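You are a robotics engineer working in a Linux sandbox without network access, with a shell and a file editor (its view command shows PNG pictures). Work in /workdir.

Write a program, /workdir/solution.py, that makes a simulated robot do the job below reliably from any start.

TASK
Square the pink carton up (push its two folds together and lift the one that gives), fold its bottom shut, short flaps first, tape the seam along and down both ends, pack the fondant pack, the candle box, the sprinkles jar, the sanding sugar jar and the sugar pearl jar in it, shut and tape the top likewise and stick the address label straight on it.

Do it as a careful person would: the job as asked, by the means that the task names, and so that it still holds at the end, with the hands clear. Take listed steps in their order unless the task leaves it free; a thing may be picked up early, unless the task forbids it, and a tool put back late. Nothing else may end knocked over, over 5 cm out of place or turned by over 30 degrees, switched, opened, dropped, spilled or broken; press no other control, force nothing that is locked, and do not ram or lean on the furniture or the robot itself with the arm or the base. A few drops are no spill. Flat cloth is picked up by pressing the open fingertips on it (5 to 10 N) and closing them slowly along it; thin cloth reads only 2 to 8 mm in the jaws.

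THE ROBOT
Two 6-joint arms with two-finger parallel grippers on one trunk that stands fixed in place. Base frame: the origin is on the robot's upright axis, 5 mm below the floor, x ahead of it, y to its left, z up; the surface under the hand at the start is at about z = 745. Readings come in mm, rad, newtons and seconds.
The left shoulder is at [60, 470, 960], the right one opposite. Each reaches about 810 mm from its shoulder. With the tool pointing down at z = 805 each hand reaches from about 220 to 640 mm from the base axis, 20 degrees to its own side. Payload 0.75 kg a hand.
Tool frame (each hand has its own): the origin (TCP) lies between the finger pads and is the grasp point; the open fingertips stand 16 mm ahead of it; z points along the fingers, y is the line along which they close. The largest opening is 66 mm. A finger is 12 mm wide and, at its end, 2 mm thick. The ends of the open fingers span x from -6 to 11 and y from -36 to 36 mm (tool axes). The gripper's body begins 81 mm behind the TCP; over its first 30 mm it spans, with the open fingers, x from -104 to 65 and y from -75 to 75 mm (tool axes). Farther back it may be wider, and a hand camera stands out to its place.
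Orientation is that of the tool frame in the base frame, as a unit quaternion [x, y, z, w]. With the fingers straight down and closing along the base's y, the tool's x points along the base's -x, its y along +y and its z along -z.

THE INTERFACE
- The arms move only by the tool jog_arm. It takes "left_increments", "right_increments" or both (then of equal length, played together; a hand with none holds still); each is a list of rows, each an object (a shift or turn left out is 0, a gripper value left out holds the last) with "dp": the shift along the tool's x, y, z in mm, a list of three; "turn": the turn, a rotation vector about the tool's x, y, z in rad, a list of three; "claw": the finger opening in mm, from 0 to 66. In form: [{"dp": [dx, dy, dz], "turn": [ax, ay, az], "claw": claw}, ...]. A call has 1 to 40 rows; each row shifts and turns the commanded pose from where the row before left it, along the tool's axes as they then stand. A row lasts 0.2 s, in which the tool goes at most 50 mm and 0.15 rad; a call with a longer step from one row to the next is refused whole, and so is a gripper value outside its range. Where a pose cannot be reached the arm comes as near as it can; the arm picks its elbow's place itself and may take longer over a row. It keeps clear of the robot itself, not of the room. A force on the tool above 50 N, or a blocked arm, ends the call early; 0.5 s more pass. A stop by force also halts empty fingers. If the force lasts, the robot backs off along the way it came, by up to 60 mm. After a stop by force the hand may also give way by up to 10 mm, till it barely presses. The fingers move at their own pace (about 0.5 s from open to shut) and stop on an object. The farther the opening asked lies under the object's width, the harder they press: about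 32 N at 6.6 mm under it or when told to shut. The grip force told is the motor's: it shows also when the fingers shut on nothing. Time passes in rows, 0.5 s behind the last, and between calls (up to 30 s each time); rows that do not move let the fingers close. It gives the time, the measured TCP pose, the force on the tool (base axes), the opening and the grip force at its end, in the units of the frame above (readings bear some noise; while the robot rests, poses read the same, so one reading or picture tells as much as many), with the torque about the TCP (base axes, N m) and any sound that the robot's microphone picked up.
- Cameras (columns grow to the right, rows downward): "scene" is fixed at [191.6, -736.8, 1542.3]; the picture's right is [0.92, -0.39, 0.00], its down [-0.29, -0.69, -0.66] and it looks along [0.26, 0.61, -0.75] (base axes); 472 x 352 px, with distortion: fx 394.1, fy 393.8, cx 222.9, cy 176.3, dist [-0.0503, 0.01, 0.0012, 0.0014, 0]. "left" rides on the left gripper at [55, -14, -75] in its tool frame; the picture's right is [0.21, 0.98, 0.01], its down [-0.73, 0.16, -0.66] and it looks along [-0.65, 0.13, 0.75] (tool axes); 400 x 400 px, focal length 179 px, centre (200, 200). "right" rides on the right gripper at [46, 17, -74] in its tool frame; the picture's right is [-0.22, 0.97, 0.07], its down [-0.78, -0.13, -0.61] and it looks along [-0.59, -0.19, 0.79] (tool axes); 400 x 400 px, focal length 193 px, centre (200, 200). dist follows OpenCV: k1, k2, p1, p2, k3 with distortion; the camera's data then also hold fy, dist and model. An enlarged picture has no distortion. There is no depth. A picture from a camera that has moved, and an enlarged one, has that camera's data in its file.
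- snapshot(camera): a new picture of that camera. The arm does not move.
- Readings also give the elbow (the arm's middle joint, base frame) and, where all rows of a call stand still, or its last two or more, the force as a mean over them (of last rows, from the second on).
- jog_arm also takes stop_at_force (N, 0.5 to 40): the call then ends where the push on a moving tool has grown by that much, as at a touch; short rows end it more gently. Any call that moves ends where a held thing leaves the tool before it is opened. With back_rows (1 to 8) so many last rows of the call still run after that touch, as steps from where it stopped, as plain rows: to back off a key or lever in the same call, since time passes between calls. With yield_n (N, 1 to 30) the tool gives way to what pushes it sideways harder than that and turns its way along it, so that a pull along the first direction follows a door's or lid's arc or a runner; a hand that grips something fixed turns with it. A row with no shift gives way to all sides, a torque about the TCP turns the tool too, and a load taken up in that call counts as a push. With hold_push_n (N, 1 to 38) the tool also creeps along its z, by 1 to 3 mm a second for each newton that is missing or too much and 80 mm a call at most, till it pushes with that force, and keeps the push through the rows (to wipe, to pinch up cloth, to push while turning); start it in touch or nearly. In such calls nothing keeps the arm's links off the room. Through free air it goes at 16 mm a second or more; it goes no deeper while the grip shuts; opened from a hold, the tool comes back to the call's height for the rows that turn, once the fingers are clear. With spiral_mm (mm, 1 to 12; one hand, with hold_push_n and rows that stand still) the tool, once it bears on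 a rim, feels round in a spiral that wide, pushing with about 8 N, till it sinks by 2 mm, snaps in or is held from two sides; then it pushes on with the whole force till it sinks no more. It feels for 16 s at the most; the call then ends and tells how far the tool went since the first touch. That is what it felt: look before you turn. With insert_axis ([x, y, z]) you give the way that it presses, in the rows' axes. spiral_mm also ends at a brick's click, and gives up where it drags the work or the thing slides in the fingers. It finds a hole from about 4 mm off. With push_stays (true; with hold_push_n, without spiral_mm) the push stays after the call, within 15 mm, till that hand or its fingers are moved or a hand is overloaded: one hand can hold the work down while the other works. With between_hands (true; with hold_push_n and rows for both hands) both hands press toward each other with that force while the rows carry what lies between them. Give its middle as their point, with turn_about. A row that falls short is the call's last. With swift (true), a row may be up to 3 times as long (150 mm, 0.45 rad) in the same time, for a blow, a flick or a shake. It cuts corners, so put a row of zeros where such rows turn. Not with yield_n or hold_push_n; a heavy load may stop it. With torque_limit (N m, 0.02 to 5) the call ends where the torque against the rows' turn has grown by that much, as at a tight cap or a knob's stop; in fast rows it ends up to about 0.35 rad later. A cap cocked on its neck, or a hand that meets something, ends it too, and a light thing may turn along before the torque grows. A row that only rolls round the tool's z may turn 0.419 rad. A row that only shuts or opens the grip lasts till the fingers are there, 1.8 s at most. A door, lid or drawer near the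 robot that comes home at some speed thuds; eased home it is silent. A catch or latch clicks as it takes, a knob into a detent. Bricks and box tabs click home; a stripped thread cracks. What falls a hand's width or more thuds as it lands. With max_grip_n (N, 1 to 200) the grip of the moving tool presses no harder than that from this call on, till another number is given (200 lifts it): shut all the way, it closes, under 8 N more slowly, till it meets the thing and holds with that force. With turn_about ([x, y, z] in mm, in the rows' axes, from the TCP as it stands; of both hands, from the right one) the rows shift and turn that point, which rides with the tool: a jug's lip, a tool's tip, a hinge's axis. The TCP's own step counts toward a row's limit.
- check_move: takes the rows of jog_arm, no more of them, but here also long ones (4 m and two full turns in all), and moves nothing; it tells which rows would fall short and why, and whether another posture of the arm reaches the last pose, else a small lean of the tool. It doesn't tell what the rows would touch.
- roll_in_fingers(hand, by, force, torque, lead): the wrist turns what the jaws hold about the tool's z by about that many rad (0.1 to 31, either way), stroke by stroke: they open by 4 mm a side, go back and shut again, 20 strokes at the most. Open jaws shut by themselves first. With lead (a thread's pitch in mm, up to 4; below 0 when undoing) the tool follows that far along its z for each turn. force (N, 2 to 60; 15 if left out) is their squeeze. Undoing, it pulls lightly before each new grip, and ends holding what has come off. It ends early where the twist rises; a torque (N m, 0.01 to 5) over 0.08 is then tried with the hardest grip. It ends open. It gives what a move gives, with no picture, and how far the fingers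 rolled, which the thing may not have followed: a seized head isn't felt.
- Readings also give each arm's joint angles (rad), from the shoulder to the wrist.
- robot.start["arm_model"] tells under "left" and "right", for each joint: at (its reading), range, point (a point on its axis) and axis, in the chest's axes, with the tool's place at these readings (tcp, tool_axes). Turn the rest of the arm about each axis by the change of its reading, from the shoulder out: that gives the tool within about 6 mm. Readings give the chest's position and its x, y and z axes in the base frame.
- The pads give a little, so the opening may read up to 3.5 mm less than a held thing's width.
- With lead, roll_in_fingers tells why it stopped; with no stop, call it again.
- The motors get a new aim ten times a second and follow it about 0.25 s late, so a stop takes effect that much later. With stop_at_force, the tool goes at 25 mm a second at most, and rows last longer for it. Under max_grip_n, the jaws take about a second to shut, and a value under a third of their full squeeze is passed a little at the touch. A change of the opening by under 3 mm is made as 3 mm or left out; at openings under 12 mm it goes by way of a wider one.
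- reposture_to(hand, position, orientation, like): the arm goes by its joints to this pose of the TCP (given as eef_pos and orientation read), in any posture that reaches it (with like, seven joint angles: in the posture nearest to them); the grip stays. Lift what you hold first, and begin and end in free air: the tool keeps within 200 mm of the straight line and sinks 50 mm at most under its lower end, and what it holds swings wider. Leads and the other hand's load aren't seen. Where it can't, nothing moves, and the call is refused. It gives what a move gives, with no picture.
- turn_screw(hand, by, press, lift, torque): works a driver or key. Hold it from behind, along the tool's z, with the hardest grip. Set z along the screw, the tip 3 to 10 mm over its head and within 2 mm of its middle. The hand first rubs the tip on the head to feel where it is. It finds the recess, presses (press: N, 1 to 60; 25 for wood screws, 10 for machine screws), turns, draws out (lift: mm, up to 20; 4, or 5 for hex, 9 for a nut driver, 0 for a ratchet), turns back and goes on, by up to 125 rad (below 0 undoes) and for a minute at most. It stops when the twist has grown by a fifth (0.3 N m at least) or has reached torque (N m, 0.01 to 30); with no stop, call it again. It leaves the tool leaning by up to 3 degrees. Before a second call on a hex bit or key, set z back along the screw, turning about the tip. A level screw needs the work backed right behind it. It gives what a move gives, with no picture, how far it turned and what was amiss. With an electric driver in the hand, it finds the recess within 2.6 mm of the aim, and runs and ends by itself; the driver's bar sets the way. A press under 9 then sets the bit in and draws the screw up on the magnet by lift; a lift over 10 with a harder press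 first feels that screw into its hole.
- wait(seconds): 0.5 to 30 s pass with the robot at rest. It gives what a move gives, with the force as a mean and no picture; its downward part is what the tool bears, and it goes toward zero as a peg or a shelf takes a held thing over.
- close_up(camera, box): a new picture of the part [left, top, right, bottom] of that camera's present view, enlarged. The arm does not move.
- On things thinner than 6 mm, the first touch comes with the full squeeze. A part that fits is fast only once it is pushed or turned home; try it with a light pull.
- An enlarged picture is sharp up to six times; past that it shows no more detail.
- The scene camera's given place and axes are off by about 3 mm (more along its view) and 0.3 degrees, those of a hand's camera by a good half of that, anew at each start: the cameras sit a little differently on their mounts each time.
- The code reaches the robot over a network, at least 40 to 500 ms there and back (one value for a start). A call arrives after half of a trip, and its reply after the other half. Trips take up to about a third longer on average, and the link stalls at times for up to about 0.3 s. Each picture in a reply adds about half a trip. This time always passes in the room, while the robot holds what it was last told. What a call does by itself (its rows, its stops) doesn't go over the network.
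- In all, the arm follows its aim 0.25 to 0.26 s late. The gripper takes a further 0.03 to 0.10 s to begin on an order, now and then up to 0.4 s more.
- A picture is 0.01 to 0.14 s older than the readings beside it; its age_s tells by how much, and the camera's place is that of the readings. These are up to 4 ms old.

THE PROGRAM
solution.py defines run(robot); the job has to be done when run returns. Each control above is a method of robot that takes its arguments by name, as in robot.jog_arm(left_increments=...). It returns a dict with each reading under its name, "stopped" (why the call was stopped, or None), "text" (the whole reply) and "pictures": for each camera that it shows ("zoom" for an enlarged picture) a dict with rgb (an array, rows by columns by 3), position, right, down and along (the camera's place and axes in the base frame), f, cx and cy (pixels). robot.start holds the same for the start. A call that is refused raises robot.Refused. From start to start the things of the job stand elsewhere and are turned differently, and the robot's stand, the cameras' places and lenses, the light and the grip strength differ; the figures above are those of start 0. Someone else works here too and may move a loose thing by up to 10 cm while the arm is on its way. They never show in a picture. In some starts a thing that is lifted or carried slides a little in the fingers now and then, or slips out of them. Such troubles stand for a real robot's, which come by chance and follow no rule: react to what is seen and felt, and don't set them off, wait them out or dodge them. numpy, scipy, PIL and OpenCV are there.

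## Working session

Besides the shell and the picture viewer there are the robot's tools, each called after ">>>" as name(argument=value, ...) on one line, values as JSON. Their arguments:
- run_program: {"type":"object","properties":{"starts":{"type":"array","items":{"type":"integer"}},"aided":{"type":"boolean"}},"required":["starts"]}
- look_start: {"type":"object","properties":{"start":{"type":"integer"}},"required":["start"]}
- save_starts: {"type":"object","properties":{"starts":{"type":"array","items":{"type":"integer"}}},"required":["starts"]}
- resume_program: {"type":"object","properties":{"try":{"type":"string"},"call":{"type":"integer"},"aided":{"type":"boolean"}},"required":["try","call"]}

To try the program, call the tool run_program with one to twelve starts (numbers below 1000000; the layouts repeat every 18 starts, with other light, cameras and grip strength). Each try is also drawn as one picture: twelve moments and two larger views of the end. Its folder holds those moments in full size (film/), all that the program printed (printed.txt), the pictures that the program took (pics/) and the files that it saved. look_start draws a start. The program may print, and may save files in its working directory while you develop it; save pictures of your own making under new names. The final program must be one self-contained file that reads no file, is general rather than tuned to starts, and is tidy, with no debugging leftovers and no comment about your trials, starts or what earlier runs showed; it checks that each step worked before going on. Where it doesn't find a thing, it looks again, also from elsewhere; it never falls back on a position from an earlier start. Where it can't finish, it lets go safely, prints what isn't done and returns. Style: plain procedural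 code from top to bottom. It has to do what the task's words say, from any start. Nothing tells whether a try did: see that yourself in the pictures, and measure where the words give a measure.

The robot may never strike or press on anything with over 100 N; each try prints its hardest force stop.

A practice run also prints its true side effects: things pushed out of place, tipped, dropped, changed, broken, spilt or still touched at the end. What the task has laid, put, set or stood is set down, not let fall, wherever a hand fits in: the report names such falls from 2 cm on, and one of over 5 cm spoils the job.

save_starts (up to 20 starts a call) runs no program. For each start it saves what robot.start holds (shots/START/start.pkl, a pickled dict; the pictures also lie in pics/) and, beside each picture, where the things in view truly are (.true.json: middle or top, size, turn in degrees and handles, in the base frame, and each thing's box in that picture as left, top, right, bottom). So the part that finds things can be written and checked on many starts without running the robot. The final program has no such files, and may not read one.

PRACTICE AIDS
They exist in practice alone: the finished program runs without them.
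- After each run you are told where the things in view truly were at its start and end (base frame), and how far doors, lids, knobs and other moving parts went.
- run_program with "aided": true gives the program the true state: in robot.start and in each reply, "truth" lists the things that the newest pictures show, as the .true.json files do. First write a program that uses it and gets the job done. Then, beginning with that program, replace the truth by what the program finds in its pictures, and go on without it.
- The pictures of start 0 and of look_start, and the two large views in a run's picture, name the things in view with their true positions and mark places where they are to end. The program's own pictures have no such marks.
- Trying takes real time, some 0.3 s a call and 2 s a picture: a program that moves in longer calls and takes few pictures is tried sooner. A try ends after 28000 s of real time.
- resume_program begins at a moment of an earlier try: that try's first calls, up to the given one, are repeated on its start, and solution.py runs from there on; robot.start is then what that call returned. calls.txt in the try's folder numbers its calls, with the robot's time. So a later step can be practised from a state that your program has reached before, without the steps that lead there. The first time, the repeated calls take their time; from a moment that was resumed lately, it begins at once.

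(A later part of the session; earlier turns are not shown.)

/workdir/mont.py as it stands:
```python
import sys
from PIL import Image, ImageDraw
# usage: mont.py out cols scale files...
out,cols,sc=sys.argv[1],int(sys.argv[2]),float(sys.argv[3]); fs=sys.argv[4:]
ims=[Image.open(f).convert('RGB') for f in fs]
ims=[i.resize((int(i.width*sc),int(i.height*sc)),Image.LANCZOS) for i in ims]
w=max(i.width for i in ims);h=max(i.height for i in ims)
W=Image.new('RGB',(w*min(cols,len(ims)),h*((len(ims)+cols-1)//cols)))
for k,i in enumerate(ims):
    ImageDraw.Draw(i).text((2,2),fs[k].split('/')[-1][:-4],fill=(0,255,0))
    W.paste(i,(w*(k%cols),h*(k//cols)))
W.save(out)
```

View /workdir/tmp/a.png

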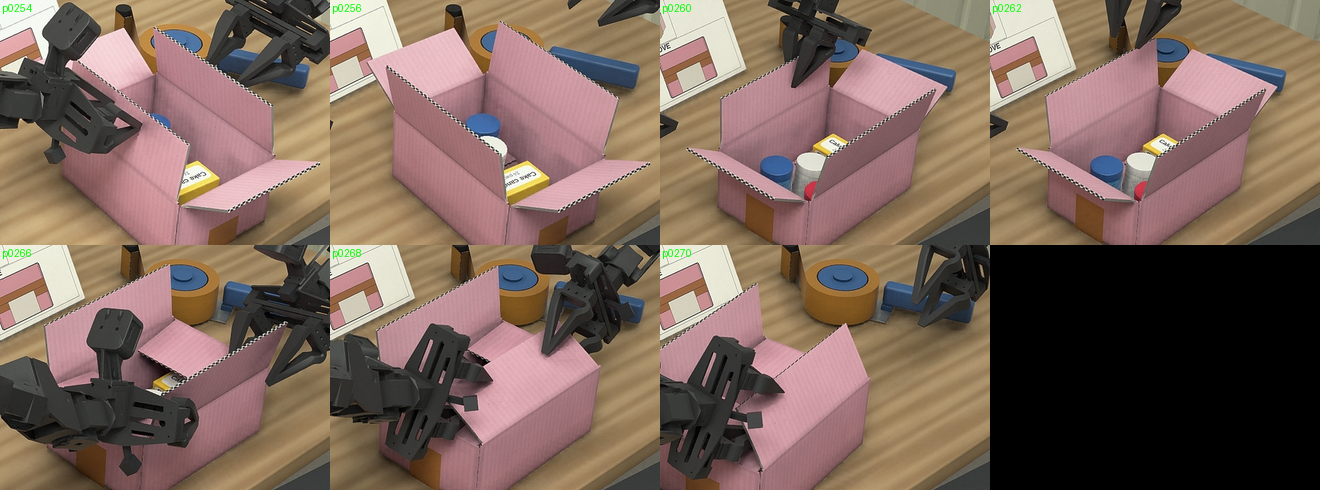

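```bash
cd /workdir; cat src/base.py; cat src/dev.py; cat mk.sh; cat tmp/exp.py
```

```text
import re

import cv2
import numpy as np
from scipy.optimize import least_squares
from scipy.spatial.transform import Rotation

HANDS = ("left", "right")
SIDE = {"left": 1.0, "right": -1.0}
UP = np.array([0.0, 0.0, 1.0])
TIP = 16.0              # the fingertips stand this far ahead of the TCP

S = {}                  # what is known so far: the robot, its last reading, the commanded poses, the things


class Failed(Exception):
    """A step did not work and could not be put right."""


# ---------------------------------------------------------------- geometry

def vec(*v):
    return np.array(v, float)


def unit(v):
    return np.asarray(v, float) / np.linalg.norm(v)


def heading(deg):
    return vec(np.cos(np.radians(deg)), np.sin(np.radians(deg)), 0)


def bearing(v):
    return np.degrees(np.arctan2(v[1], v[0]))


def wrap(deg, period=360.0):
    return (deg + period / 2) % period - period / 2


def spin(axis, deg):
    return Rotation.from_rotvec(unit(axis) * np.radians(deg)).as_matrix()


def rotvec(R):
    return Rotation.from_matrix(R).as_rotvec()


def rotmat(v):
    return Rotation.from_rotvec(v).as_matrix()


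def aim(z, y=None, x=None):
    """Tool axes with the fingers along z, and the tool's y or x as near as can be to the one given."""
    z = unit(z)
    y = unit(np.cross(z, x)) if y is None else unit(y - z * np.dot(y, z))
    return np.column_stack([np.cross(y, z), y, z])


# ---------------------------------------------------------------- the arms

UPPER_ARM, FOREARM, HAND = 305.85, 300.0, 199.7
ELBOW_SET = np.arctan2(59.55, 300.0)
LOW = vec(-3.054, -1.815, 0.035, -3.054, -1.832, -3.054)
HIGH = vec(3.054, 1.221, 3.106, 3.054, 2.199, 3.054)
STIFFNESS = vec(50, 230, 230, 65, 45, 10)       # of the joints, N m for each radian
FRICTION = vec(4, 12, 12, 4, 3, 8) / 1000       # so many radians a joint stays behind its motor's aim
SAG = vec(15, 30, 35, 60, 60, 60) / 1000        # and at most so many it gives way under the weight
LONGEST_LEAD = 75.0     # the robot drops a command that lies farther than this from the tool
STATE = ("aim", "lead", "push", "sense")
MIRROR = np.diag([1.0, -1.0, 1.0])
TOOL_AT_ZERO = np.array([[0.0, 0, 1], [0, 1, 0], [-1, 0, 0]])


def about(i, rad):
    c, s = np.cos(rad), np.sin(rad)
    R = np.eye(3)
    j, k = (i + 1) % 3, (i + 2) % 3
    R[j, j], R[j, k], R[k, j], R[k, k] = c, -s, s, c
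    return R


def arm_points(hand, q):
    """Elbow, wrist, TCP and tool axes at the six joint angles q."""
    R = about(2, q[0]) @ about(1, q[1])
    elbow = vec(60, -470, 960) + R @ vec(59.55, 0, 300)
    R = R @ about(1, q[2] - np.pi / 2)
    wrist = elbow + FOREARM * R[:, 0]
    R = R @ about(0, q[3]) @ about(1, q[4]) @ about(0, q[5])
    M = MIRROR if hand == "left" else np.eye(3)
    return M @ elbow, M @ wrist, M @ (wrist + HAND * R[:, 0]), M @ R @ TOOL_AT_ZERO @ M


def joints_for(hand, p, R, near):
    """The joint angles nearest to `near` for a pose, whatever their range; None beyond the arm's length."""
    if hand == "left":
        p, R = MIRROR @ p, MIRROR @ R @ MIRROR
    w = p - HAND * R[:, 2] - vec(60, -470, 960)
    out, far = np.hypot(w[0], w[1]), np.linalg.norm(w)
    if not 120 < far < UPPER_ARM + FOREARM - 1:
        return None
    lift = np.arccos((UPPER_ARM ** 2 + far ** 2 - FOREARM ** 2) / (2 * UPPER_ARM * far))
    bend = np.arccos((far ** 2 - UPPER_ARM ** 2 - FOREARM ** 2) / (2 * UPPER_ARM * FOREARM))
    q = [np.arctan2(w[1], w[0]), np.arctan2(out, w[2]) - lift - ELBOW_SET, bend + ELBOW_SET]
    W = (about(2, q[0]) @ about(1, q[1] + q[2] - np.pi / 2)).T @ R @ TOOL_AT_ZERO.T
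    ways = []
    for s in (1, -1):
        way = vec(*q, np.arctan2(s * W[1, 0], -s * W[2, 0]), s * np.arccos(np.clip(W[0, 0], -1, 1)),
                  np.arctan2(s * W[0, 1], s * W[0, 2]))
        ways.append(near + wrap(way - near, 2 * np.pi))
    return min(ways, key=lambda way: np.abs(way - near).sum())


def joint_room(q):
    return -1.0 if q is None else min((q - LOW).min(), (HIGH - q).min())


def jacobian(hand, q):
    """Metres and radians at the TCP for each radian of each joint."""
    p, R = arm_points(hand, q)[2:]
    columns = []
    for nudge in 1e-5 * np.eye(6):
        p1, R1 = arm_points(hand, q + nudge)[2:]
        columns.append(np.r_[(p1 - p) / 1000, rotvec(R1 @ R.T)] / 1e-5)
    return np.column_stack(columns)


def read_pose(hand):
    r = S["reading"]
    return np.array(r[hand + "_eef_pos"], float), Rotation.from_quat(r[hand + "_orientation"]).as_matrix()


def joints(hand):
    """The true joint angles: those read, put right by the offsets found in the calibration."""
    q = np.delete(np.array(S["reading"][hand + "_joint angles"], float), 2)
    finer = joints_for(hand, *read_pose(hand), q)
    return (q if finer is None or np.abs(finer - q).max() > 0.03 else finer) + S["offset"][hand]


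def pose(hand):
    return arm_points(hand, joints(hand))[2:]


def force(hand):
    return np.array(S["reading"][hand + "_wrist_force"], float)


def moment(hand):
    return np.array(S["reading"][hand + "_moment"], float)


def opening(hand):
    return S["reading"][hand + "_gripper_width"]


def aimed(hand):
    return arm_points(hand, S["aim"][hand])[2:]


def way(p=None, R=None, claw=None, push=None, q=None):
    """A way point: reached along a line, or with all joints turning evenly if they are given.

    `push` is the force that the hand is to press with there, with or without a torque about the TCP."""
    return dict(p=p, R=R, claw=claw, push=None if push is None else np.r_[push, 0, 0, 0][:6], q=q)


def leg(hand, q0, point, speed, turn, rows=None):
    """The joint angles from q0 to a way point, one row apart."""
    p0, R0 = arm_points(hand, q0)[2:]
    if point["q"] is not None:
        change = point["q"] - q0
        rates = [jacobian(hand, q0 + t * change) @ change for t in np.linspace(0, 1, 5)]
        need = max(max(np.linalg.norm(r[:3]) * 5000 / speed, np.linalg.norm(r[3:]) / turn) for r in rates)
        rows = rows or int(max(need, np.abs(change).max() / 0.2)) + 1
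        return [q0 + change * k / rows for k in range(1, rows + 1)]
    shift = np.zeros(3) if point["p"] is None else point["p"] - p0
    twist = np.zeros(3) if point["R"] is None else rotvec(R0.T @ point["R"])
    rows = rows or int(max(np.linalg.norm(shift) * 5 / speed, np.linalg.norm(twist) / turn)) + 1
    out = [q0]
    for k in range(1, rows + 1):
        out.append(joints_for(hand, p0 + shift * k / rows, R0 @ rotmat(twist * k / rows), out[-1]))
        if joint_room(out[-1]) < 0:
            raise Failed(f"the {hand} arm does not reach {np.round(p0 + shift * k / rows)}")
    return out[1:]


def ordered(hand, q, lead):
    """The pose to command so that the motors aim `lead` beyond the true joint angles q."""
    return arm_points(hand, np.clip(q + lead - S["offset"][hand], LOW + 0.01, HIGH - 0.01))[2:]


def lead_for(hand, q, push):
    """How far the motors must aim beyond the joint angles q for the hand to press with that force and torque."""
    J = jacobian(hand, q)
    lead = J.T @ push / STIFFNESS
    return lead / max(1.0, 1000 * np.linalg.norm(J[:3] @ lead) / (0.65 * LONGEST_LEAD))


def strain(hand):
    return np.linalg.norm(S["command"][hand][0] - read_pose(hand)[0])


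def state_of(hand):
    return np.array([S[key][hand] for key in STATE])


def plan_rows(paths, speed, turn):
    """For each hand its rows, the hands in time with each other.

    A row holds the joint angles, the motors' lead, the part of it that is a push, the way that each joint last
    turned (its friction acts against that), and the opening."""
    plan = {hand: [(state_of(hand), None)] for hand in paths}
    for i in range(max(len(path) for path in paths.values())):
        points = {hand: path[min(i, len(path) - 1)] for hand, path in paths.items()}
        rows = max(len(leg(hand, plan[hand][-1][0][0], point, speed, turn)) for hand, point in points.items())
        for hand, point in points.items():
            q0, _, push0, sense = plan[hand][-1][0]
            steps = leg(hand, q0, point, speed, turn, rows)
            push1 = 0 if point["push"] is None else lead_for(hand, steps[-1], point["push"])
            for k, (before, q) in enumerate(zip([q0] + steps, steps)):
                sense = np.clip(sense + (q - before) / 0.003, -1, 1)
                push = push0 + (push1 - push0) * (k + 1) / rows
                plan[hand].append((np.array([q, S["trim"][hand] + FRICTION * sense + push, push, sense]), point["claw"]))
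    return {hand: rows[1:] for hand, rows in plan.items()}


def short_rows(plan):
    """The same plan, with rows that are too long for the robot split up."""
    fine, last = {hand: [] for hand in plan}, {hand: state_of(hand) for hand in plan}
    for rows in zip(*plan.values()):
        parts = 1
        for hand, (state, _) in zip(plan, rows):
            (p0, R0), (p1, R1) = ordered(hand, *last[hand][:2]), ordered(hand, *state[:2])
            parts = max(parts, 1 + int(max(np.linalg.norm(p1 - p0) / 45, np.linalg.norm(rotvec(R0.T @ R1)) / 0.135,
                                           np.abs(state[0] - last[hand][0]).max() / 0.25)))
        for hand, (state, claw) in zip(plan, rows):
            fine[hand] += [(last[hand] + (state - last[hand]) * (k + 1) / parts, claw) for k in range(parts)]
            last[hand] = state
    return fine


def play(plan, options):
    """Send planned rows to the robot. Gives why they were stopped, or None, and the commanded poses on the way."""
    orders, passed = {}, {}
    for hand, rows in plan.items():
        passed[hand] = [S["command"][hand]] + [ordered(hand, *state[:2]) for state, _ in rows]
        orders[hand + "_increments"] = [
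            {"dp": (R0.T @ (p1 - p0)).tolist(), "turn": rotvec(R0.T @ R1).tolist(),
             **({} if claw is None else {"claw": float(claw)})}
            for (p0, R0), (p1, R1), (_, claw) in zip(passed[hand], passed[hand][1:], rows)]
    S["reading"] = S["robot"].jog_arm(**orders, **options)
    return S["reading"]["stopped"] or ("out of reach" if "out of reach" in S["reading"]["text"] else None), passed


def move(left=None, right=None, speed=150, turn=0.12, loose=True, **options):
    """Take the hands through way points. Gives why the move was stopped, or None.

    With `loose`, the move goes on when something that lay between the fingers leaves them."""
    paths = {hand: [path] if isinstance(path, dict) else path for hand, path in zip(HANDS, (left, right)) if path}
    plan, restarts = plan_rows(paths, speed, turn), 0
    while any(plan.values()):
        plan = short_rows(plan)
        part = {hand: rows[:40] for hand, rows in plan.items()}
        stopped, passed = play(part, options)
        if stopped and loose and "left the tool" in stopped and restarts < 12:
            restarts += 1
            row = re.search(r"row (\d+)", stopped)
            count = len(next(iter(plan.values())))
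            done = min(int(row[1]) if row else 40, 40, count - 1)
            plan = {hand: plan.get(hand, [(state_of(hand), None)] * count)[done:] for hand in HANDS}
            for hand in HANDS:
                take_stock(hand)
        elif stopped:
            for hand in part if "row's line" in stopped else HANDS:
                take_stock(hand, passed[hand] if "row's line" in stopped else None)
            return stopped
        else:
            for hand, rows in part.items():
                S["command"][hand] = passed[hand][-1]
                for key, value in zip(STATE, rows[-1][0]):
                    S[key][hand] = value
            plan = {hand: rows[40:] for hand, rows in plan.items()}
            for hand in HANDS if max(map(strain, HANDS)) > LONGEST_LEAD else ():
                take_stock(hand)
    return None


def travel(left=None, right=None, speed=200, turn=0.12):
    """Move through free air, and learn from where the hands come to rest how much the joints sag there."""
    stopped = move(left, right, speed, turn)
    if stopped:
        raise Failed("a hand was stopped on its way: " + stopped)
    for hand, path in zip(HANDS, (left, right)):
        if path and strain(hand) > 35 and np.linalg.norm(force(hand)) < 12:
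            goal = way(q=S["aim"][hand])
            take_stock(hand)
            move(**{hand: goal})
        if path:
            short = S["aim"][hand] - joints(hand)
            S["trim"][hand] = np.clip(S["trim"][hand] + 0.8 * short, -SAG, SAG)
            S["aim"][hand], S["lead"][hand] = joints(hand), S["lead"][hand] + short


def take_stock(hand, line=None):
    """Note where a stop has left the commanded pose: on the rows' line as far as the tool got, or else at the tool."""
    p, R = read_pose(hand)
    places = [] if line else [(p, R)]
    for (p0, R0), (p1, R1) in zip(line, line[1:]) if line else []:
        t = np.clip(np.dot(p - p0, p1 - p0) / max(np.dot(p1 - p0, p1 - p0), 1e-9), 0, 1)
        places.append((p0 + t * (p1 - p0), R0 @ rotmat(t * rotvec(R0.T @ R1))))
    S["command"][hand] = min(places, key=lambda place: np.linalg.norm(place[0] - p))
    q = joints_for(hand, *S["command"][hand], joints(hand) - S["offset"][hand])
    S["aim"][hand] = joints(hand)
    S["lead"][hand] = np.zeros(6) if q is None else q + S["offset"][hand] - joints(hand)
    S["push"][hand], S["sense"][hand] = np.zeros(6), np.zeros(6)


def posture(hand, *path):
    """Joint angles for the first way point, from which the arm gets through the others within its range."""
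    steps = [joints_for(hand, path[0]["p"], path[0]["R"], vec(0, 0, 1.5, 0, 1.5, 0))]
    if steps[0] is not None and steps[0][4] < 0:
        steps[0] = wrap(steps[0] * vec(1, 1, 1, 1, -1, 1) + np.pi * vec(0, 0, 0, 1, 0, 1), 2 * np.pi)
    if joint_room(steps[0]) < 0:
        raise Failed(f"the {hand} arm does not reach {np.round(path[0]['p'])}")
    for point in path[1:]:
        steps += leg(hand, steps[-1], point, 150, 0.12)
    return steps[0]


def onto(hand, *path):
    """A way point that takes the arm by its joints to the beginning of a path."""
    return way(q=posture(hand, *path), claw=path[0]["claw"])


def begin(robot):
    S.update(robot=robot, reading=robot.start, command={})
    for key in STATE + ("trim", "offset"):
        S[key] = {hand: np.zeros(6) for hand in HANDS}
    for hand in HANDS:
        take_stock(hand)

# ================================================================ practice harness
import json, pickle, copy, os, time as _time
np.set_printoptions(precision=1,suppress=True,linewidth=200)
_LOG=open('log.txt','a')
def log(*a):
    print(*a,file=_LOG); _LOG.flush()
TR={}
class Dev:
    def __init__(s,robot,n=0):
        s.r=robot; s.n=n; s.start=robot.start; s.Refused=robot.Refused; s.take(robot.start); s.rec=open('rec.pkl','ab')
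    def take(s,r):
        if r.get('truth'):
            for t in r['truth']: t['n']=s.n; TR[t['name'].replace('pink carton ','')]=t
    def __getattr__(s,name):
        f=getattr(s.r,name)
        def g(**k):
            r=f(**k); s.n+=1; s.take(r)
            d={a:b for a,b in r.items() if a not in('pictures',)}
            d['pics']={c:{a:b for a,b in p.items() if a!='rgb'} for c,p in r.get('pictures',{}).items()}
            for c,p in r.get('pictures',{}).items():
                cv2.imwrite(f'p{s.n:04d}.png',p['rgb'][:,:,::-1])
            pickle.dump((s.n,name,{a:b for a,b in k.items() if 'incre' not in a},d,copy.deepcopy({k:S.get(k) for k in('command','trim')+STATE})),s.rec); s.rec.flush()
            extra=[l for l in r.get('text','').split('\n') if l and not l.startswith(('time','left_','right_','chest','left joints','right joints','stops so far'))]
            if extra and name not in('snapshot','close_up'): log(f'  [{s.n}]',' | '.join(extra)[:260])
            return r
        return g
def mark(tag):
    n=S['robot'].n
    pickle.dump((n,{k:v for k,v in S.items() if k!='robot'},TR),open(f'state_{tag}.pkl','wb'))
    log('MARK',tag,'call',n,'t',S['reading']['time'],_time.strftime('%H:%M:%S'))
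def dev_begin(robot,run=None,tag=None):
    if run is None:
        begin(Dev(robot)); return
    import glob
    n,st,tr=pickle.load(open(glob.glob(f'/workdir/runs/{run:03d}_*/state_{tag}.pkl')[0],'rb'))
    TR.update(tr); S.update(st); S['robot']=Dev(robot,n)
    for k in STATE: S.setdefault(k,{h:np.zeros(6) for h in HANDS})
    if 'left_eef_pos' in robot.start: S['reading']=robot.start
def rep(tag='',hands=HANDS):
    s=f"[{S['robot'].n}] {tag} t={S['reading']['time']}"
    for h in ([hands] if isinstance(hands,str) else hands):
        s+=f" | {h[0]} p{pose(h)[0].astype(int)} e{(pose(h)[0]-aimed(h)[0]).round().astype(int)} F{force(h).astype(int)} M{(10*moment(h)).round().astype(int)} w{opening(h)}"
    log(s)
def _proj(c,P):
    d=np.asarray(P,float)-c['position']; z=d@c['along']
    return np.array([c['cx']+c['f']*(d@c['right'])/z,c['cy']+c['f']*(d@c['down'])/z]),c['f']/z
def peek(P,half=220,tag=''):
    if 'devcam' not in S: S['devcam']={k:v for k,v in S['robot'].snapshot(camera='scene')['pictures']['scene'].items() if k!='rgb'}
    (u,v),k=_proj(S['devcam'],P); w=min(half*k,235); h=w*0.745
    u=np.clip(u,w,472-w); v=np.clip(v,h,352-h)
    S['robot'].close_up(camera='scene',box=[int(u-w),int(v-h),int(u+w),int(v+h)])
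    tell(tag)
def tell(tag=''):
    n=S['robot'].n
    s=' '.join(f"{''.join(w[0] for w in k.split())}={t['now']:.0f}" for k,t in sorted(TR.items(),key=lambda e:e[0].split()[::-1]) if 'now' in t and t['n']==n)
    for k in ('pink carton','inside','blue tape gun'):
        t=TR.get(k)
        if t and t['n']==n: s+=f" {k[-6:]}:{np.array(t.get('centre',t.get('top'))).astype(int)} y{t['yaw']:.0f} t{t.get('tilt')}"
    log(f'[{n}] {tag} TRUE',s)
def dev_at(robot,run,n,tag):
    """resume at call n (a picture call, or one followed by another call) of a run"""
    import glob
    dev_begin(robot,run,tag); S['robot'].n=n
    for t in TR.values(): t['n']=min(t['n'],n-1)
    with open(glob.glob(f'/workdir/runs/{run:03d}_*/rec.pkl')[0],'rb') as f:
        while True:
            r=pickle.load(f)
            if r[0]<=n and 'left_eef_pos' in r[3]: S['reading']=r[3]
            if r[0]==n+1: S.update(r[4]); break

OFF6={'left':np.radians([-1,.8,-.7,2.4,.7,-3.7]),'right':np.radians([-1.5,1.4,-1.5,2.7,2.9,4.7])}
def adopt(off=OFF6):
    S['offset']=off; S['aim']={h:joints_for(h,*S['command'][h],joints(h))+off[h] for h in HANDS}; S['lead']={h:np.zeros(6) for h in HANDS}; S['trim']={h:np.zeros(6) for h in HANDS}
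def true_carton():
    """origin = centre of the front wall's inner face; axes a,b,n; wall angle"""
    n0=max(t['n'] for k,t in TR.items() if 'flap' in k or 'wall' in k); ts={k:t for k,t in TR.items() if t['n']==n0}
    th=next((t['now'] if k!='back wall' else 180-t['now'] for k,t in ts.items() if 'wall' in k),None)
    if th is None: th=TR['left wall']['now']
    d=vec(np.cos(np.radians(th)),0,np.sin(np.radians(th))); A=[];B=[]
    mid={'front':vec(0,0,0),'back':150*d,'left':vec(-110,0,0)+75*d,'right':vec(110,0,0)+75*d}; nn=vec(d[2],0,-d[0]); o={'front':-UP,'back':UP,'left':-nn,'right':nn}
    for k,t in ts.items():
        w=k.split()
        if w[-1]=='wall': A.append(mid[w[0]]+1.5*o[w[0]]); B.append(t['centre'])
        if k=='pink carton': A.append(-1.5*UP); B.append(t['centre'])
        if w[-1]=='flap': A.append(mid[w[0]]+1.5*o[w[0]]+vec(0,(1 if w[1]=='top' else -1)*(47 if w[0] in HANDS else 50.5),0)); B.append(t['pivot'])
    A=np.array(A);B=np.array(B); R=Rotation.align_vectors(B-B.mean(0),A-A.mean(0))[0].as_matrix()
    return B.mean(0)-R@A.mean(0),R,th
def frame(end=-1):
    """middle of the long flaps' hinges at the upper end, seam direction (pointing right or ahead), and the direction across"""
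    O,F,th=true_carton(); a=unit(F[:,0]*vec(1,1,0)); a*=np.sign(a@vec(1,-1,0))
    return O+F@vec(75*np.cos(np.radians(th)),50.5*np.sign(F[2,1]),75*np.sin(np.radians(th))),a,np.cross(UP,a)
def truth0(st):
    return {t['name'].replace('pink carton ',''):t for c in ('scene','left','right') for t in json.load(open(f'/workdir/shots/{st%18}/pics/000_{c}.true.json'))['things']}
def true_gun():
    """roller middle and gun axes in the right tool's frame"""
    g=TR['blue tape gun']; p,R=pose('right'); H=vec(*g['handles'][0]); G0=R@spin(vec(0,1,0),-10)@np.diag([-1.,1,-1])
    def f(r):
        G=rotmat(r)@G0
        return np.r_[H+G@vec(92.9,16.6,0)-g['centre'],wrap(bearing(G[:,0])-g['yaw'])*np.hypot(*G[:2,0]),np.degrees(np.arccos(G[2,2]))-g['tilt'],.5*(np.abs(G[2])@g['size']-np.diff(g['foot_top_z'])),r]
    G=rotmat(least_squares(f,vec(.01,.01,0)).x)@G0
    return R.T@(H+G@vec(232,-33.5,0)-p),R.T@G
def gunrep(C,a,m):
    P,G=true_gun(); p,R=pose('right'); log('   roller',np.array([a,m,UP])@(p+R@P-C),'in hand',P,np.degrees(rotvec(G@np.diag([-1.,1,-1]))))
#!/bin/bash
# usage: mk.sh parts... < experiment
cd /workdir; cat > tmp/exp.py; (for p in "$@"; do cat src/$p.py; done; cat src/dev.py tmp/exp.py; cat <<'F'

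_run=run
def run(robot):
    import traceback
    try: _run(robot)
    except Exception as e:
        log('EXC',repr(e)[:300],[(f.name,f.lineno) for f in traceback.extract_tb(e.__traceback__)][1:],traceback.extract_tb(e.__traceback__)[1].line[:80])
F
) > solution.py; python3 -m py_compile solution.py
def run(robot):
    dev_begin(robot,52,'packed'); T=S['T']; robot=S['robot']
    C,a,m=frame()
    def erect(h,t,f=0,r=55):
        o=SIDE[h]*m; R=aim(-o-.45*UP,x=-UP); s,c=np.sin(np.radians(t)),np.cos(np.radians(t))
        return way(C+(78+r*s+2*c)*o+(r*c-3*s)*UP-TIP*R[:,2],R,50,push=-f*o)
    w={h:[erect(h,*k) for k in ((75,0,100),(55,1),(25,3),(-3,4))] for h in HANDS}
    travel(**{h:[onto(h,dict(w[h][0],p=w[h][0]['p']+90*UP),*w[h]),w[h][0]] for h in HANDS}); move(**w,speed=60,max_grip_n=200); rep(); peek(C,200)
    move(**{h:[erect(h,30),way(erect(h,50)['p']+90*UP+(h=='left')*130*m)] for h in HANDS}); peek(C,200); mark('erect')
    def turn(o,by):
        C,a,m=frame(); o=m*np.sign(m@o); e=np.cross(UP,o)
        R=aim(.6*e-UP,x=-e); p=C+76.5*o-20*e+48*UP; C1=vec(405,-180,C[2])
        swing=[way(C+(C1-C)*t+spin(UP,by*t)@(p-C)+2*UP,spin(UP,by*t)@R) for t in np.linspace(0,1,6)]
        travel(right=onto('right',way(p+60*UP,R,50),*swing)); move(right=[way(p,R),way(claw=0),way()]); rep('','right')
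        move(right=swing,speed=80,turn=.08); rep('','right'); peek(C,220)
    turn(-m,100); p,R=aimed('right'); move(right=[way(claw=40),way(p+70*UP)]); peek(C,220); mark('across')
    C,a,m=frame(); C=C-3*UP
    def tip(h,r,z,roll,claw,f=0,d=30):
        e=SIDE[h]*a; R=aim(e*np.cos(np.radians(27))-np.sin(np.radians(27))*UP,x=-UP); s=np.sign(R[:,1]@m); R=spin(R[:,2],-SIDE[h]*roll)@R
        return way(C+(r-110)*e-d*m+z*UP-R@vec(0,s*(claw/2+1),16),R,claw,push=-f*UP)
    arc=lambda h,t,f,r=48:tip(h,r*np.sin(np.radians(t))-3*np.cos(np.radians(t)),r*np.cos(np.radians(t))+3*np.sin(np.radians(t)),20,66,f,42)
    w={h:[arc(h,*t) for t in ((-75,0,100),(-60,0),(-20,0),(20,0),(50,2),(75,4),(97,9))] for h in HANDS}
    lock={h:[tip(h,*k) for k in ((47,-4,50,66,10),(47,-6,75,58,11),(47,-7,90,48,12),(47,-7,90,38,12),(40,2,90,46,0),(-30,18,90,46,0))] for h in HANDS}
    travel(**{h:onto(h,dict(w[h][0],p=w[h][0]['p']+90*UP),*w[h],*lock[h]) for h in HANDS}); travel(**{h:w[h][0] for h in HANDS})
    log(S['aim']); move(**w,speed=60); rep(); peek(C,200); mark('short')
    move(**{h:lock[h][:4] for h in HANDS},speed=40); rep(); peek(C,200)
    move(**{h:lock[h][4:] for h in HANDS},speed=60); rep(); peek(C,200); mark('locked')
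    travel(left=way(aimed('left')[0]+vec(0,100,60)),right=way(aimed('right')[0]+vec(0,-30,130)))
    turn(m,wrap(-10-bearing(a)+90,180)-90); mark('turned')
```

```bash
cd /workdir; cat show.sh dry.py tools.py; ls runs | tail -5; ls runs/053_start6; cat runs/053_start6/log.txt | cut -c1-260; sed -n '/^def run(robot)/,/^_run=run/p' runs/035_start6/solution.py; cat runs/035_start6/log.txt | cut -c1-260
```

```text
#!/bin/bash
# usage: show.sh cols scale [glob]
cd /workdir; d=$(ls -d runs/* | tail -1); echo $d; grep -v "^MARK" $d/log.txt | cut -c1-260; grep "^MARK" $d/log.txt | awk '{printf "%s=%s ",$2,$4}'; tail -5 $d/printed.txt | cut -c1-300; python3 mont.py tmp/a.png ${1:-3} ${2:-1} $d/${3:-p0*.png} 2>/dev/null || python3 -c "from PIL import Image; Image.new(\"RGB\",(8,8)).save(\"tmp/a.png\")"
"""dry.py run call : play solution.py on an ideal robot from that moment (truth frozen)"""
import sys,os,runpy,copy,shutil
sys.path.insert(0,'/workdir')
from tools import *
run,call=int(sys.argv[1]),int(sys.argv[2])
if call:
    R=recs(run); tr={}; pics={}
    rd=next((R[n][3] for n in sorted(R,key=lambda n:(n>call,abs(n-call))) if 'left_eef_pos' in R[n][3]))
    last=next((R[n][3] for n in sorted(R,key=lambda n:(n>call+1,abs(n-call))) if R[n][3].get('truth')),{})
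else: rd=start(run); last={'truth':[dict(t) for t in truth(run).values()]}; rd['truth']=last['truth']
P=start(6)['pictures']
class Fake:
    class Refused(Exception): pass
    def __init__(s): s.start=copy.deepcopy(rd); s.r=copy.deepcopy(rd); s.r.pop('pictures',None); s.r.pop('truth',None)
    def jog_arm(s,**k):
        G=g['run'].__globals__; s.r=dict(s.r,stopped=None,text='')
        for h in HANDS:
            p,Rm=G['S']['command'][h]; q=np.delete(np.array(s.r[h+'_joint angles']),2)
            for row in k.get(h+'_increments',[]):
                if np.linalg.norm(row['dp'])>50 or np.linalg.norm(row['turn'])>.15: raise s.Refused(str(row))
                p=p+Rm@row['dp']; Rm=Rm@rotmat(row['turn']); q=joints_for(h,p,Rm,q)
                if 'claw' in row: s.r[h+'_gripper_width']=row['claw']
            s.r[h+'_eef_pos']=p; s.r[h+'_orientation']=Rotation.from_matrix(Rm).as_quat(); s.r[h+'_joint angles']=np.insert(q,2,0)
        return s.r
    def wait(s,**k): return s.r
    def snapshot(s,camera,**k): return dict(pictures={camera:P[camera]},truth=copy.deepcopy(last.get('truth')))
    def close_up(s,camera,**k): return dict(pictures={'zoom':P[camera]},truth=copy.deepcopy(last.get('truth')))
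shutil.rmtree('/tmp/dry',ignore_errors=True); os.makedirs('/tmp/dry'); os.chdir('/tmp/dry')
g=runpy.run_path('/workdir/solution.py'); g['run'](Fake())
L=open('log.txt').read().split('\n'); print('\n'.join(L if len(sys.argv)>3 else [l for l in L if l.startswith('EXC')]) or 'dry ok')
import pickle,json,glob
exec(open('/workdir/src/base.py').read())
np.set_printoptions(precision=1,suppress=True,linewidth=200)
def truth(st):
    d={}
    for c in ['scene','left','right']:
        for t in json.load(open(f'/workdir/shots/{st}/pics/000_{c}.true.json'))['things']: d[t['name'].replace('pink carton ','')]=t
    return d
def start(st): return pickle.load(open(f'/workdir/shots/{st}/start.pkl','rb'))
def proj(c,P):
    d=np.asarray(P,float)-c['position']; z=np.maximum(d@c['along'],1e-3); x=d@c['right']/z; y=d@c['down']/z
    if 'dist' in c:
        k1,k2,p1,p2,k3=c['dist']; r=x*x+y*y; g=1+k1*r+k2*r*r+k3*r**3
        x,y=x*g+2*p1*x*y+p2*(r+2*x*x),y*g+p1*(r+2*y*y)+2*p2*x*y
    return np.stack([c['cx']+c['f']*x,c['cy']+c.get('fy',c['f'])*y],-1)
def rdir(run): return sorted(glob.glob(f'/workdir/runs/{run:03d}_*' if isinstance(run,int) else f'/workdir/runs/{run}'))[0]
def recs(run):
    out={}
    with open(rdir(run)+'/rec.pkl','rb') as f:
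        while True:
            try: r=pickle.load(f); out[r[0]]=r
            except EOFError: return out
def pic(run,n,R=None):
    R=R or recs(run); c=dict(next(iter(R[n][3]['pics'].values())))
    c['rgb']=cv2.imread(rdir(run)+f'/p{n:04d}.png')[:,:,::-1].copy(); return c
def filepic(f):
    c={k:(np.array(v) if isinstance(v,list) else v) for k,v in json.load(open(f+'.json')).items()}; c['rgb']=cv2.imread(f+'.png')[:,:,::-1].copy(); return c
def rect(c,O,u,v,ur,vr,s=0.5,grid=20):
    U,V=np.meshgrid(np.arange(ur[0],ur[1],s),np.arange(vr[1],vr[0],-s))
    uv=proj(c,O+U[...,None]*u+V[...,None]*v).astype(np.float32)
    im=cv2.remap(c['rgb'],uv[...,0],uv[...,1],cv2.INTER_LINEAR)
    if grid:
        im[(np.abs(wrap(U,grid))<s/2+1e-6)&(np.abs(wrap(V,5*s))<s/2+1e-6)]=(0,255,0); im[(np.abs(wrap(V,grid))<s/2+1e-6)&(np.abs(wrap(U,5*s))<s/2+1e-6)]=(0,255,0)
        for x in range(int(ur[0])//grid*grid+grid,int(ur[1]),grid): cv2.putText(im,str(x),(int((x-ur[0])/s)-8,10),0,0.3,(255,255,255))
        for x in range(int(vr[0])//grid*grid+grid,int(vr[1]),grid): cv2.putText(im,str(x),(0,int((vr[1]-x)/s)+3),0,0.3,(255,255,255))
    return im
def out(im): cv2.imwrite('/workdir/tmp/a.png',np.ascontiguousarray(im[:,:,::-1]))
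def table(st): return float(np.median([t['foot_top_z'][0] for k,t in truth(st).items() if k.split()[-1] in('jar','box','pack','feeder')]))
049_start6
050_start6
051_start6
052_start6
053_start6
calls.txt
film
film.png
log.txt
p0254.png
p0256.png
p0260.png
p0262.png
p0266.png
p0268.png
p0270.png
pics
printed.txt
rec.pkl
solution.py
state_across.pkl
state_erect.pkl
state_locked.pkl
state_short.pkl
[253]  t=508.2 | l p[ 399 -103  903] e[-7 -7  1] F[-8 14  2] M[0 0 0] w51.4 | r p[ 398 -273  905] e[-7  7  3] F[ 2 -2 -5] M[0 0 2] w49.4
[254]  TRUE bbf=90 fbf=90 btf=8 ftf=11 ltf=-57 rtf=-61 bw=93 rw=87 carton:[ 409 -265  791] y180 t90 inside:[ 409 -188  746] y180 tNone
[256]  TRUE fbf=90 btf=-13 ftf=-9 ltf=-57 rtf=-61 bw=93 lw=87 rw=87 carton:[ 409 -265  791] y180 t90 inside:[ 409 -188  746] y180 tNone
MARK erect call 256 t 510.9 12:47:41
[258]  t=519.9 | r p[ 384 -261  886] e[-1  3 -2] F[0 2 3] M[0 0 0] w2.7
[259]  t=525.9 | r p[ 480 -190  884] e[-3 -4 -7] F[-9 -4  0] M[ 2  0 -3] w2.5
[260]  TRUE fbf=90 rbf=90 btf=-13 ftf=-2 ltf=-57 rtf=-61 bw=93 rw=87 carton:[ 474 -156  791] y-80 t90 inside:[ 398 -168  746] y-80 tNone
[262]  TRUE fbf=90 rbf=90 btf=-13 ftf=-9 ltf=-57 rtf=-61 bw=93 rw=87 carton:[ 474 -156  791] y-80 t90 inside:[ 398 -168  746] y-80 tNone
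MARK across call 262 t 527.9 12:48:01
{'left': array([ 0.9,  0.4,  2.2,  2.3,  0.6, -2.3]), 'right': array([-0.3,  0.4,  2.1,  0.9,  1.4, -2.2])}
[265]  t=536.7 | l p[ 326 -110  849] e[12  3 -3] F[-4 11 16] M[ 8 -5  3] w65.0 | r p[ 337 -256  853] e[ 0 -3  0] F[-3 -4 14] M[-1 -3 -2] w65.0
[266]  TRUE lbf=90 rbf=90 btf=-13 ltf=100 rtf=100 bw=93 lw=87 rw=87 carton:[ 479 -152  791] y-82 t90 inside:[ 403 -162  746] y-82 tNone
MARK short call 266 t 536.7 12:48:09
[267]  t=541.0 | l p[ 365 -108  856] e[8 0 0] F[  4 -10  15] M[ 0  2 -4] w37.9 | r p[ 378 -243  856] e[-2  0  0] F[-3  0 11] M[-2  2  2] w36.3
[268]  TRUE lbf=90 rbf=90 btf=63 ltf=94 rtf=96 bw=93 lw=87 rw=87 carton:[ 473 -148  791] y-80 t90 inside:[ 397 -161  746] y-80 tNone
[269]  t=543.6 | l p[344 -33 880] e[-1  1 -5] F[ 6 -9 -6] M[ 0 -1  0] w46.8 | r p[ 392 -318  890] e[ 0 -1  6] F[ 0  0 -5] M[ 0 -2 -1] w46.3
[270]  TRUE bbf=90 lbf=90 btf=31 ftf=-9 ltf=81 rtf=88 bw=93 lw=87 carton:[476 -54 791] y-73 t90 inside:[403 -76 746] y-73 tNone
MARK locked call 270 t 543.6 12:48:20
EXC Failed('the right arm does not reach [493.  19. 949.]') [('run', 474), ('turn', 459), ('onto', 333), ('posture', 325)] turn(m,wrap(-10-bearing(a)+90,180)-90); mark('turned')
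def run(robot):
    dev_begin(robot,27,'out175'); T=S['T']
    travel(**{h:way(aimed(h)[0]+vec(-20,100*SIDE[h],50)) for h in HANDS})
    C,a,m=frame()
    def tip(h,r,z,roll,claw,f=0):
        e=SIDE[h]*a; R=aim(e*np.cos(np.radians(27))-np.sin(np.radians(27))*UP,x=-UP); s=np.sign(R[:,1]@m); R=spin(R[:,2],-SIDE[h]*roll)@R
        return way(C+(r-110)*e-30*m+z*UP-R@vec(0,s*(claw/2+1),16),R,claw,push=-f*UP)
    arc=lambda h,t,f:tip(h,48*np.sin(np.radians(t))-3*np.cos(np.radians(t)),48*np.cos(np.radians(t))+3*np.sin(np.radians(t)),20,66,f)
    w={h:[arc(h,*t) for t in ((-30,0),(20,0),(50,2),(75,4),(100,9))] for h in HANDS}
    lock={h:[tip(h,*k) for k in ((47,-7,50,66,10),(47,-9,75,58,11),(47,-10,90,48,12),(36,-8,90,30,11),(22,-5,90,14,11),(22,0,90,40,0),(-30,15,90,40,0))] for h in HANDS}
    travel(**{h:onto(h,dict(w[h][0],p=w[h][0]['p']+20*UP),*w[h],*lock[h]) for h in HANDS}); travel(**{h:w[h][0] for h in HANDS})
    log(S['aim']); move(**w,speed=60); rep(); peek(C,200); mark('short')
    for i in (0,1,2,3,4):
        move(**{h:lock[h][i] for h in HANDS},speed=40); rep(); peek(C,200)
    move(**{h:lock[h][5:] for h in HANDS},speed=60); rep(); peek(C,200)
    log(S['aim']); mark('locked')

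_run=run
def run(robot):
    import traceback
    try: _run(robot)
    except Exception as e:
        log('EXC',repr(e)[:300],[(f.name,f.lineno) for f in traceback.extract_tb(e.__traceback__)][1:],traceback.extract_tb(e.__traceback__)[1].line[:80])
{'left': array([ 0.7, -0.1,  2.4,  1.8,  0.6, -1.9]), 'right': array([ 0.4,  0.2,  2. ,  1.3,  1.1, -1.7])}
[87]  t=146.2 | l p[320  64 928] e[6 4 1] F[-1  3 16] M[ 7 -4  3] w65.2 | r p[345 -80 925] e[ 3 -2 -2] F[ 2 -1 13] M[-3 -4 -1] w64.8
[88]  TRUE bbf=-1 fbf=-2 lbf=100 rbf=101 ltf=-0 rtf=0 lw=87 rw=87 carton:[314  -9 865] y-78 t90 inside:[390   7 909] y-78 tNone
MARK short call 88 t 146.2 12:02:29
[89]  t=148.2 | l p[331  58 942] e[6 2 4] F[-3  5  7] M[ 5 -6 -7] w65.7 | r p[358 -70 939] e[7 0 1] F[-2 -4 12] M[-4 -6  3] w64.5
[90]  TRUE bbf=-1 fbf=21 lbf=96 rbf=94 ltf=-0 bw=93 lw=87 rw=87 carton:[307 -11 865] y-78 t90 inside:[382   6 909] y-78 tNone
[91]  t=150.0 | l p[344  59 943] e[5 0 4] F[-5  3 14] M[ 8 -2 -4] w55.9 | r p[369 -65 940] e[5 1 1] F[-2 -2 12] M[-3 -3  2] w56.1
[92]  TRUE bbf=-1 fbf=41 lbf=93 rbf=93 ltf=-0 bw=93 lw=87 rw=87 carton:[310  -9 865] y-79 t90 inside:[386   6 909] y-79 tNone
[93]  t=151.6 | l p[350  60 936] e[ 4 -1  1] F[-4  2 14] M[ 6  1 -2] w45.2 | r p[375 -65 933] e[ 3  2 -2] F[-3 -3 13] M[-5  0  2] w46.1
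[94]  TRUE bbf=-1 fbf=58 lbf=94 rbf=94 ltf=-0 bw=93 lw=87 rw=87 carton:[308  -9 865] y-79 t90 inside:[383   5 909] y-79 tNone
[95]  t=153.8 | l p[339  70 931] e[-4 -6  2] F[  7 -17   2] M[-12  -6   1] w33.7 | r p[360 -67 927] e[-15  14  -1] F[ 1 11 10] M[4 1 1] w29.5
[96]  TRUE bbf=-1 fbf=66 lbf=94 rbf=94 rtf=0 bw=93 lw=87 rw=87 carton:[296   0 865] y-79 t90 inside:[372  14 909] y-79 tNone
[97]  t=155.9 | l p[326  75 931] e[-13 -19   7] F[ 11 -33   0] M[-14  -6   2] w31.6 | r p[345 -66 929] e[-34  33   5] F[ 0 27  4] M[10 -1 -2] w22.5
[98]  TRUE bbf=-1 fbf=66 lbf=93 rbf=87 rtf=0 bw=93 lw=87 rw=87 carton:[283   5 865] y-80 t90 inside:[359  18 910] y-80 tNone
[99]  t=158.3 | l p[331 140 960] e[0 1 4] F[ 6 -6 -3] M[ 1 -1  1] w39.6 | r p[ 387 -144  954] e[-1  0 -2] F[ 8  5 -3] M[ 0  1 -2] w40.5
[100]  TRUE bbf=-1 fbf=34 lbf=88 rbf=82 ltf=-0 rtf=0 lw=87 rw=87 carton:[331 -12 865] y-78 t90 inside:[407   4 909] y-78 tNone
{'left': array([ 0.6,  0. ,  2.3,  1.8,  0.7, -0.7]), 'right': array([ 0.4,  0.3,  1.9,  1.3,  1.2, -0.5])}
MARK locked call 100 t 158.3 12:02:45
```

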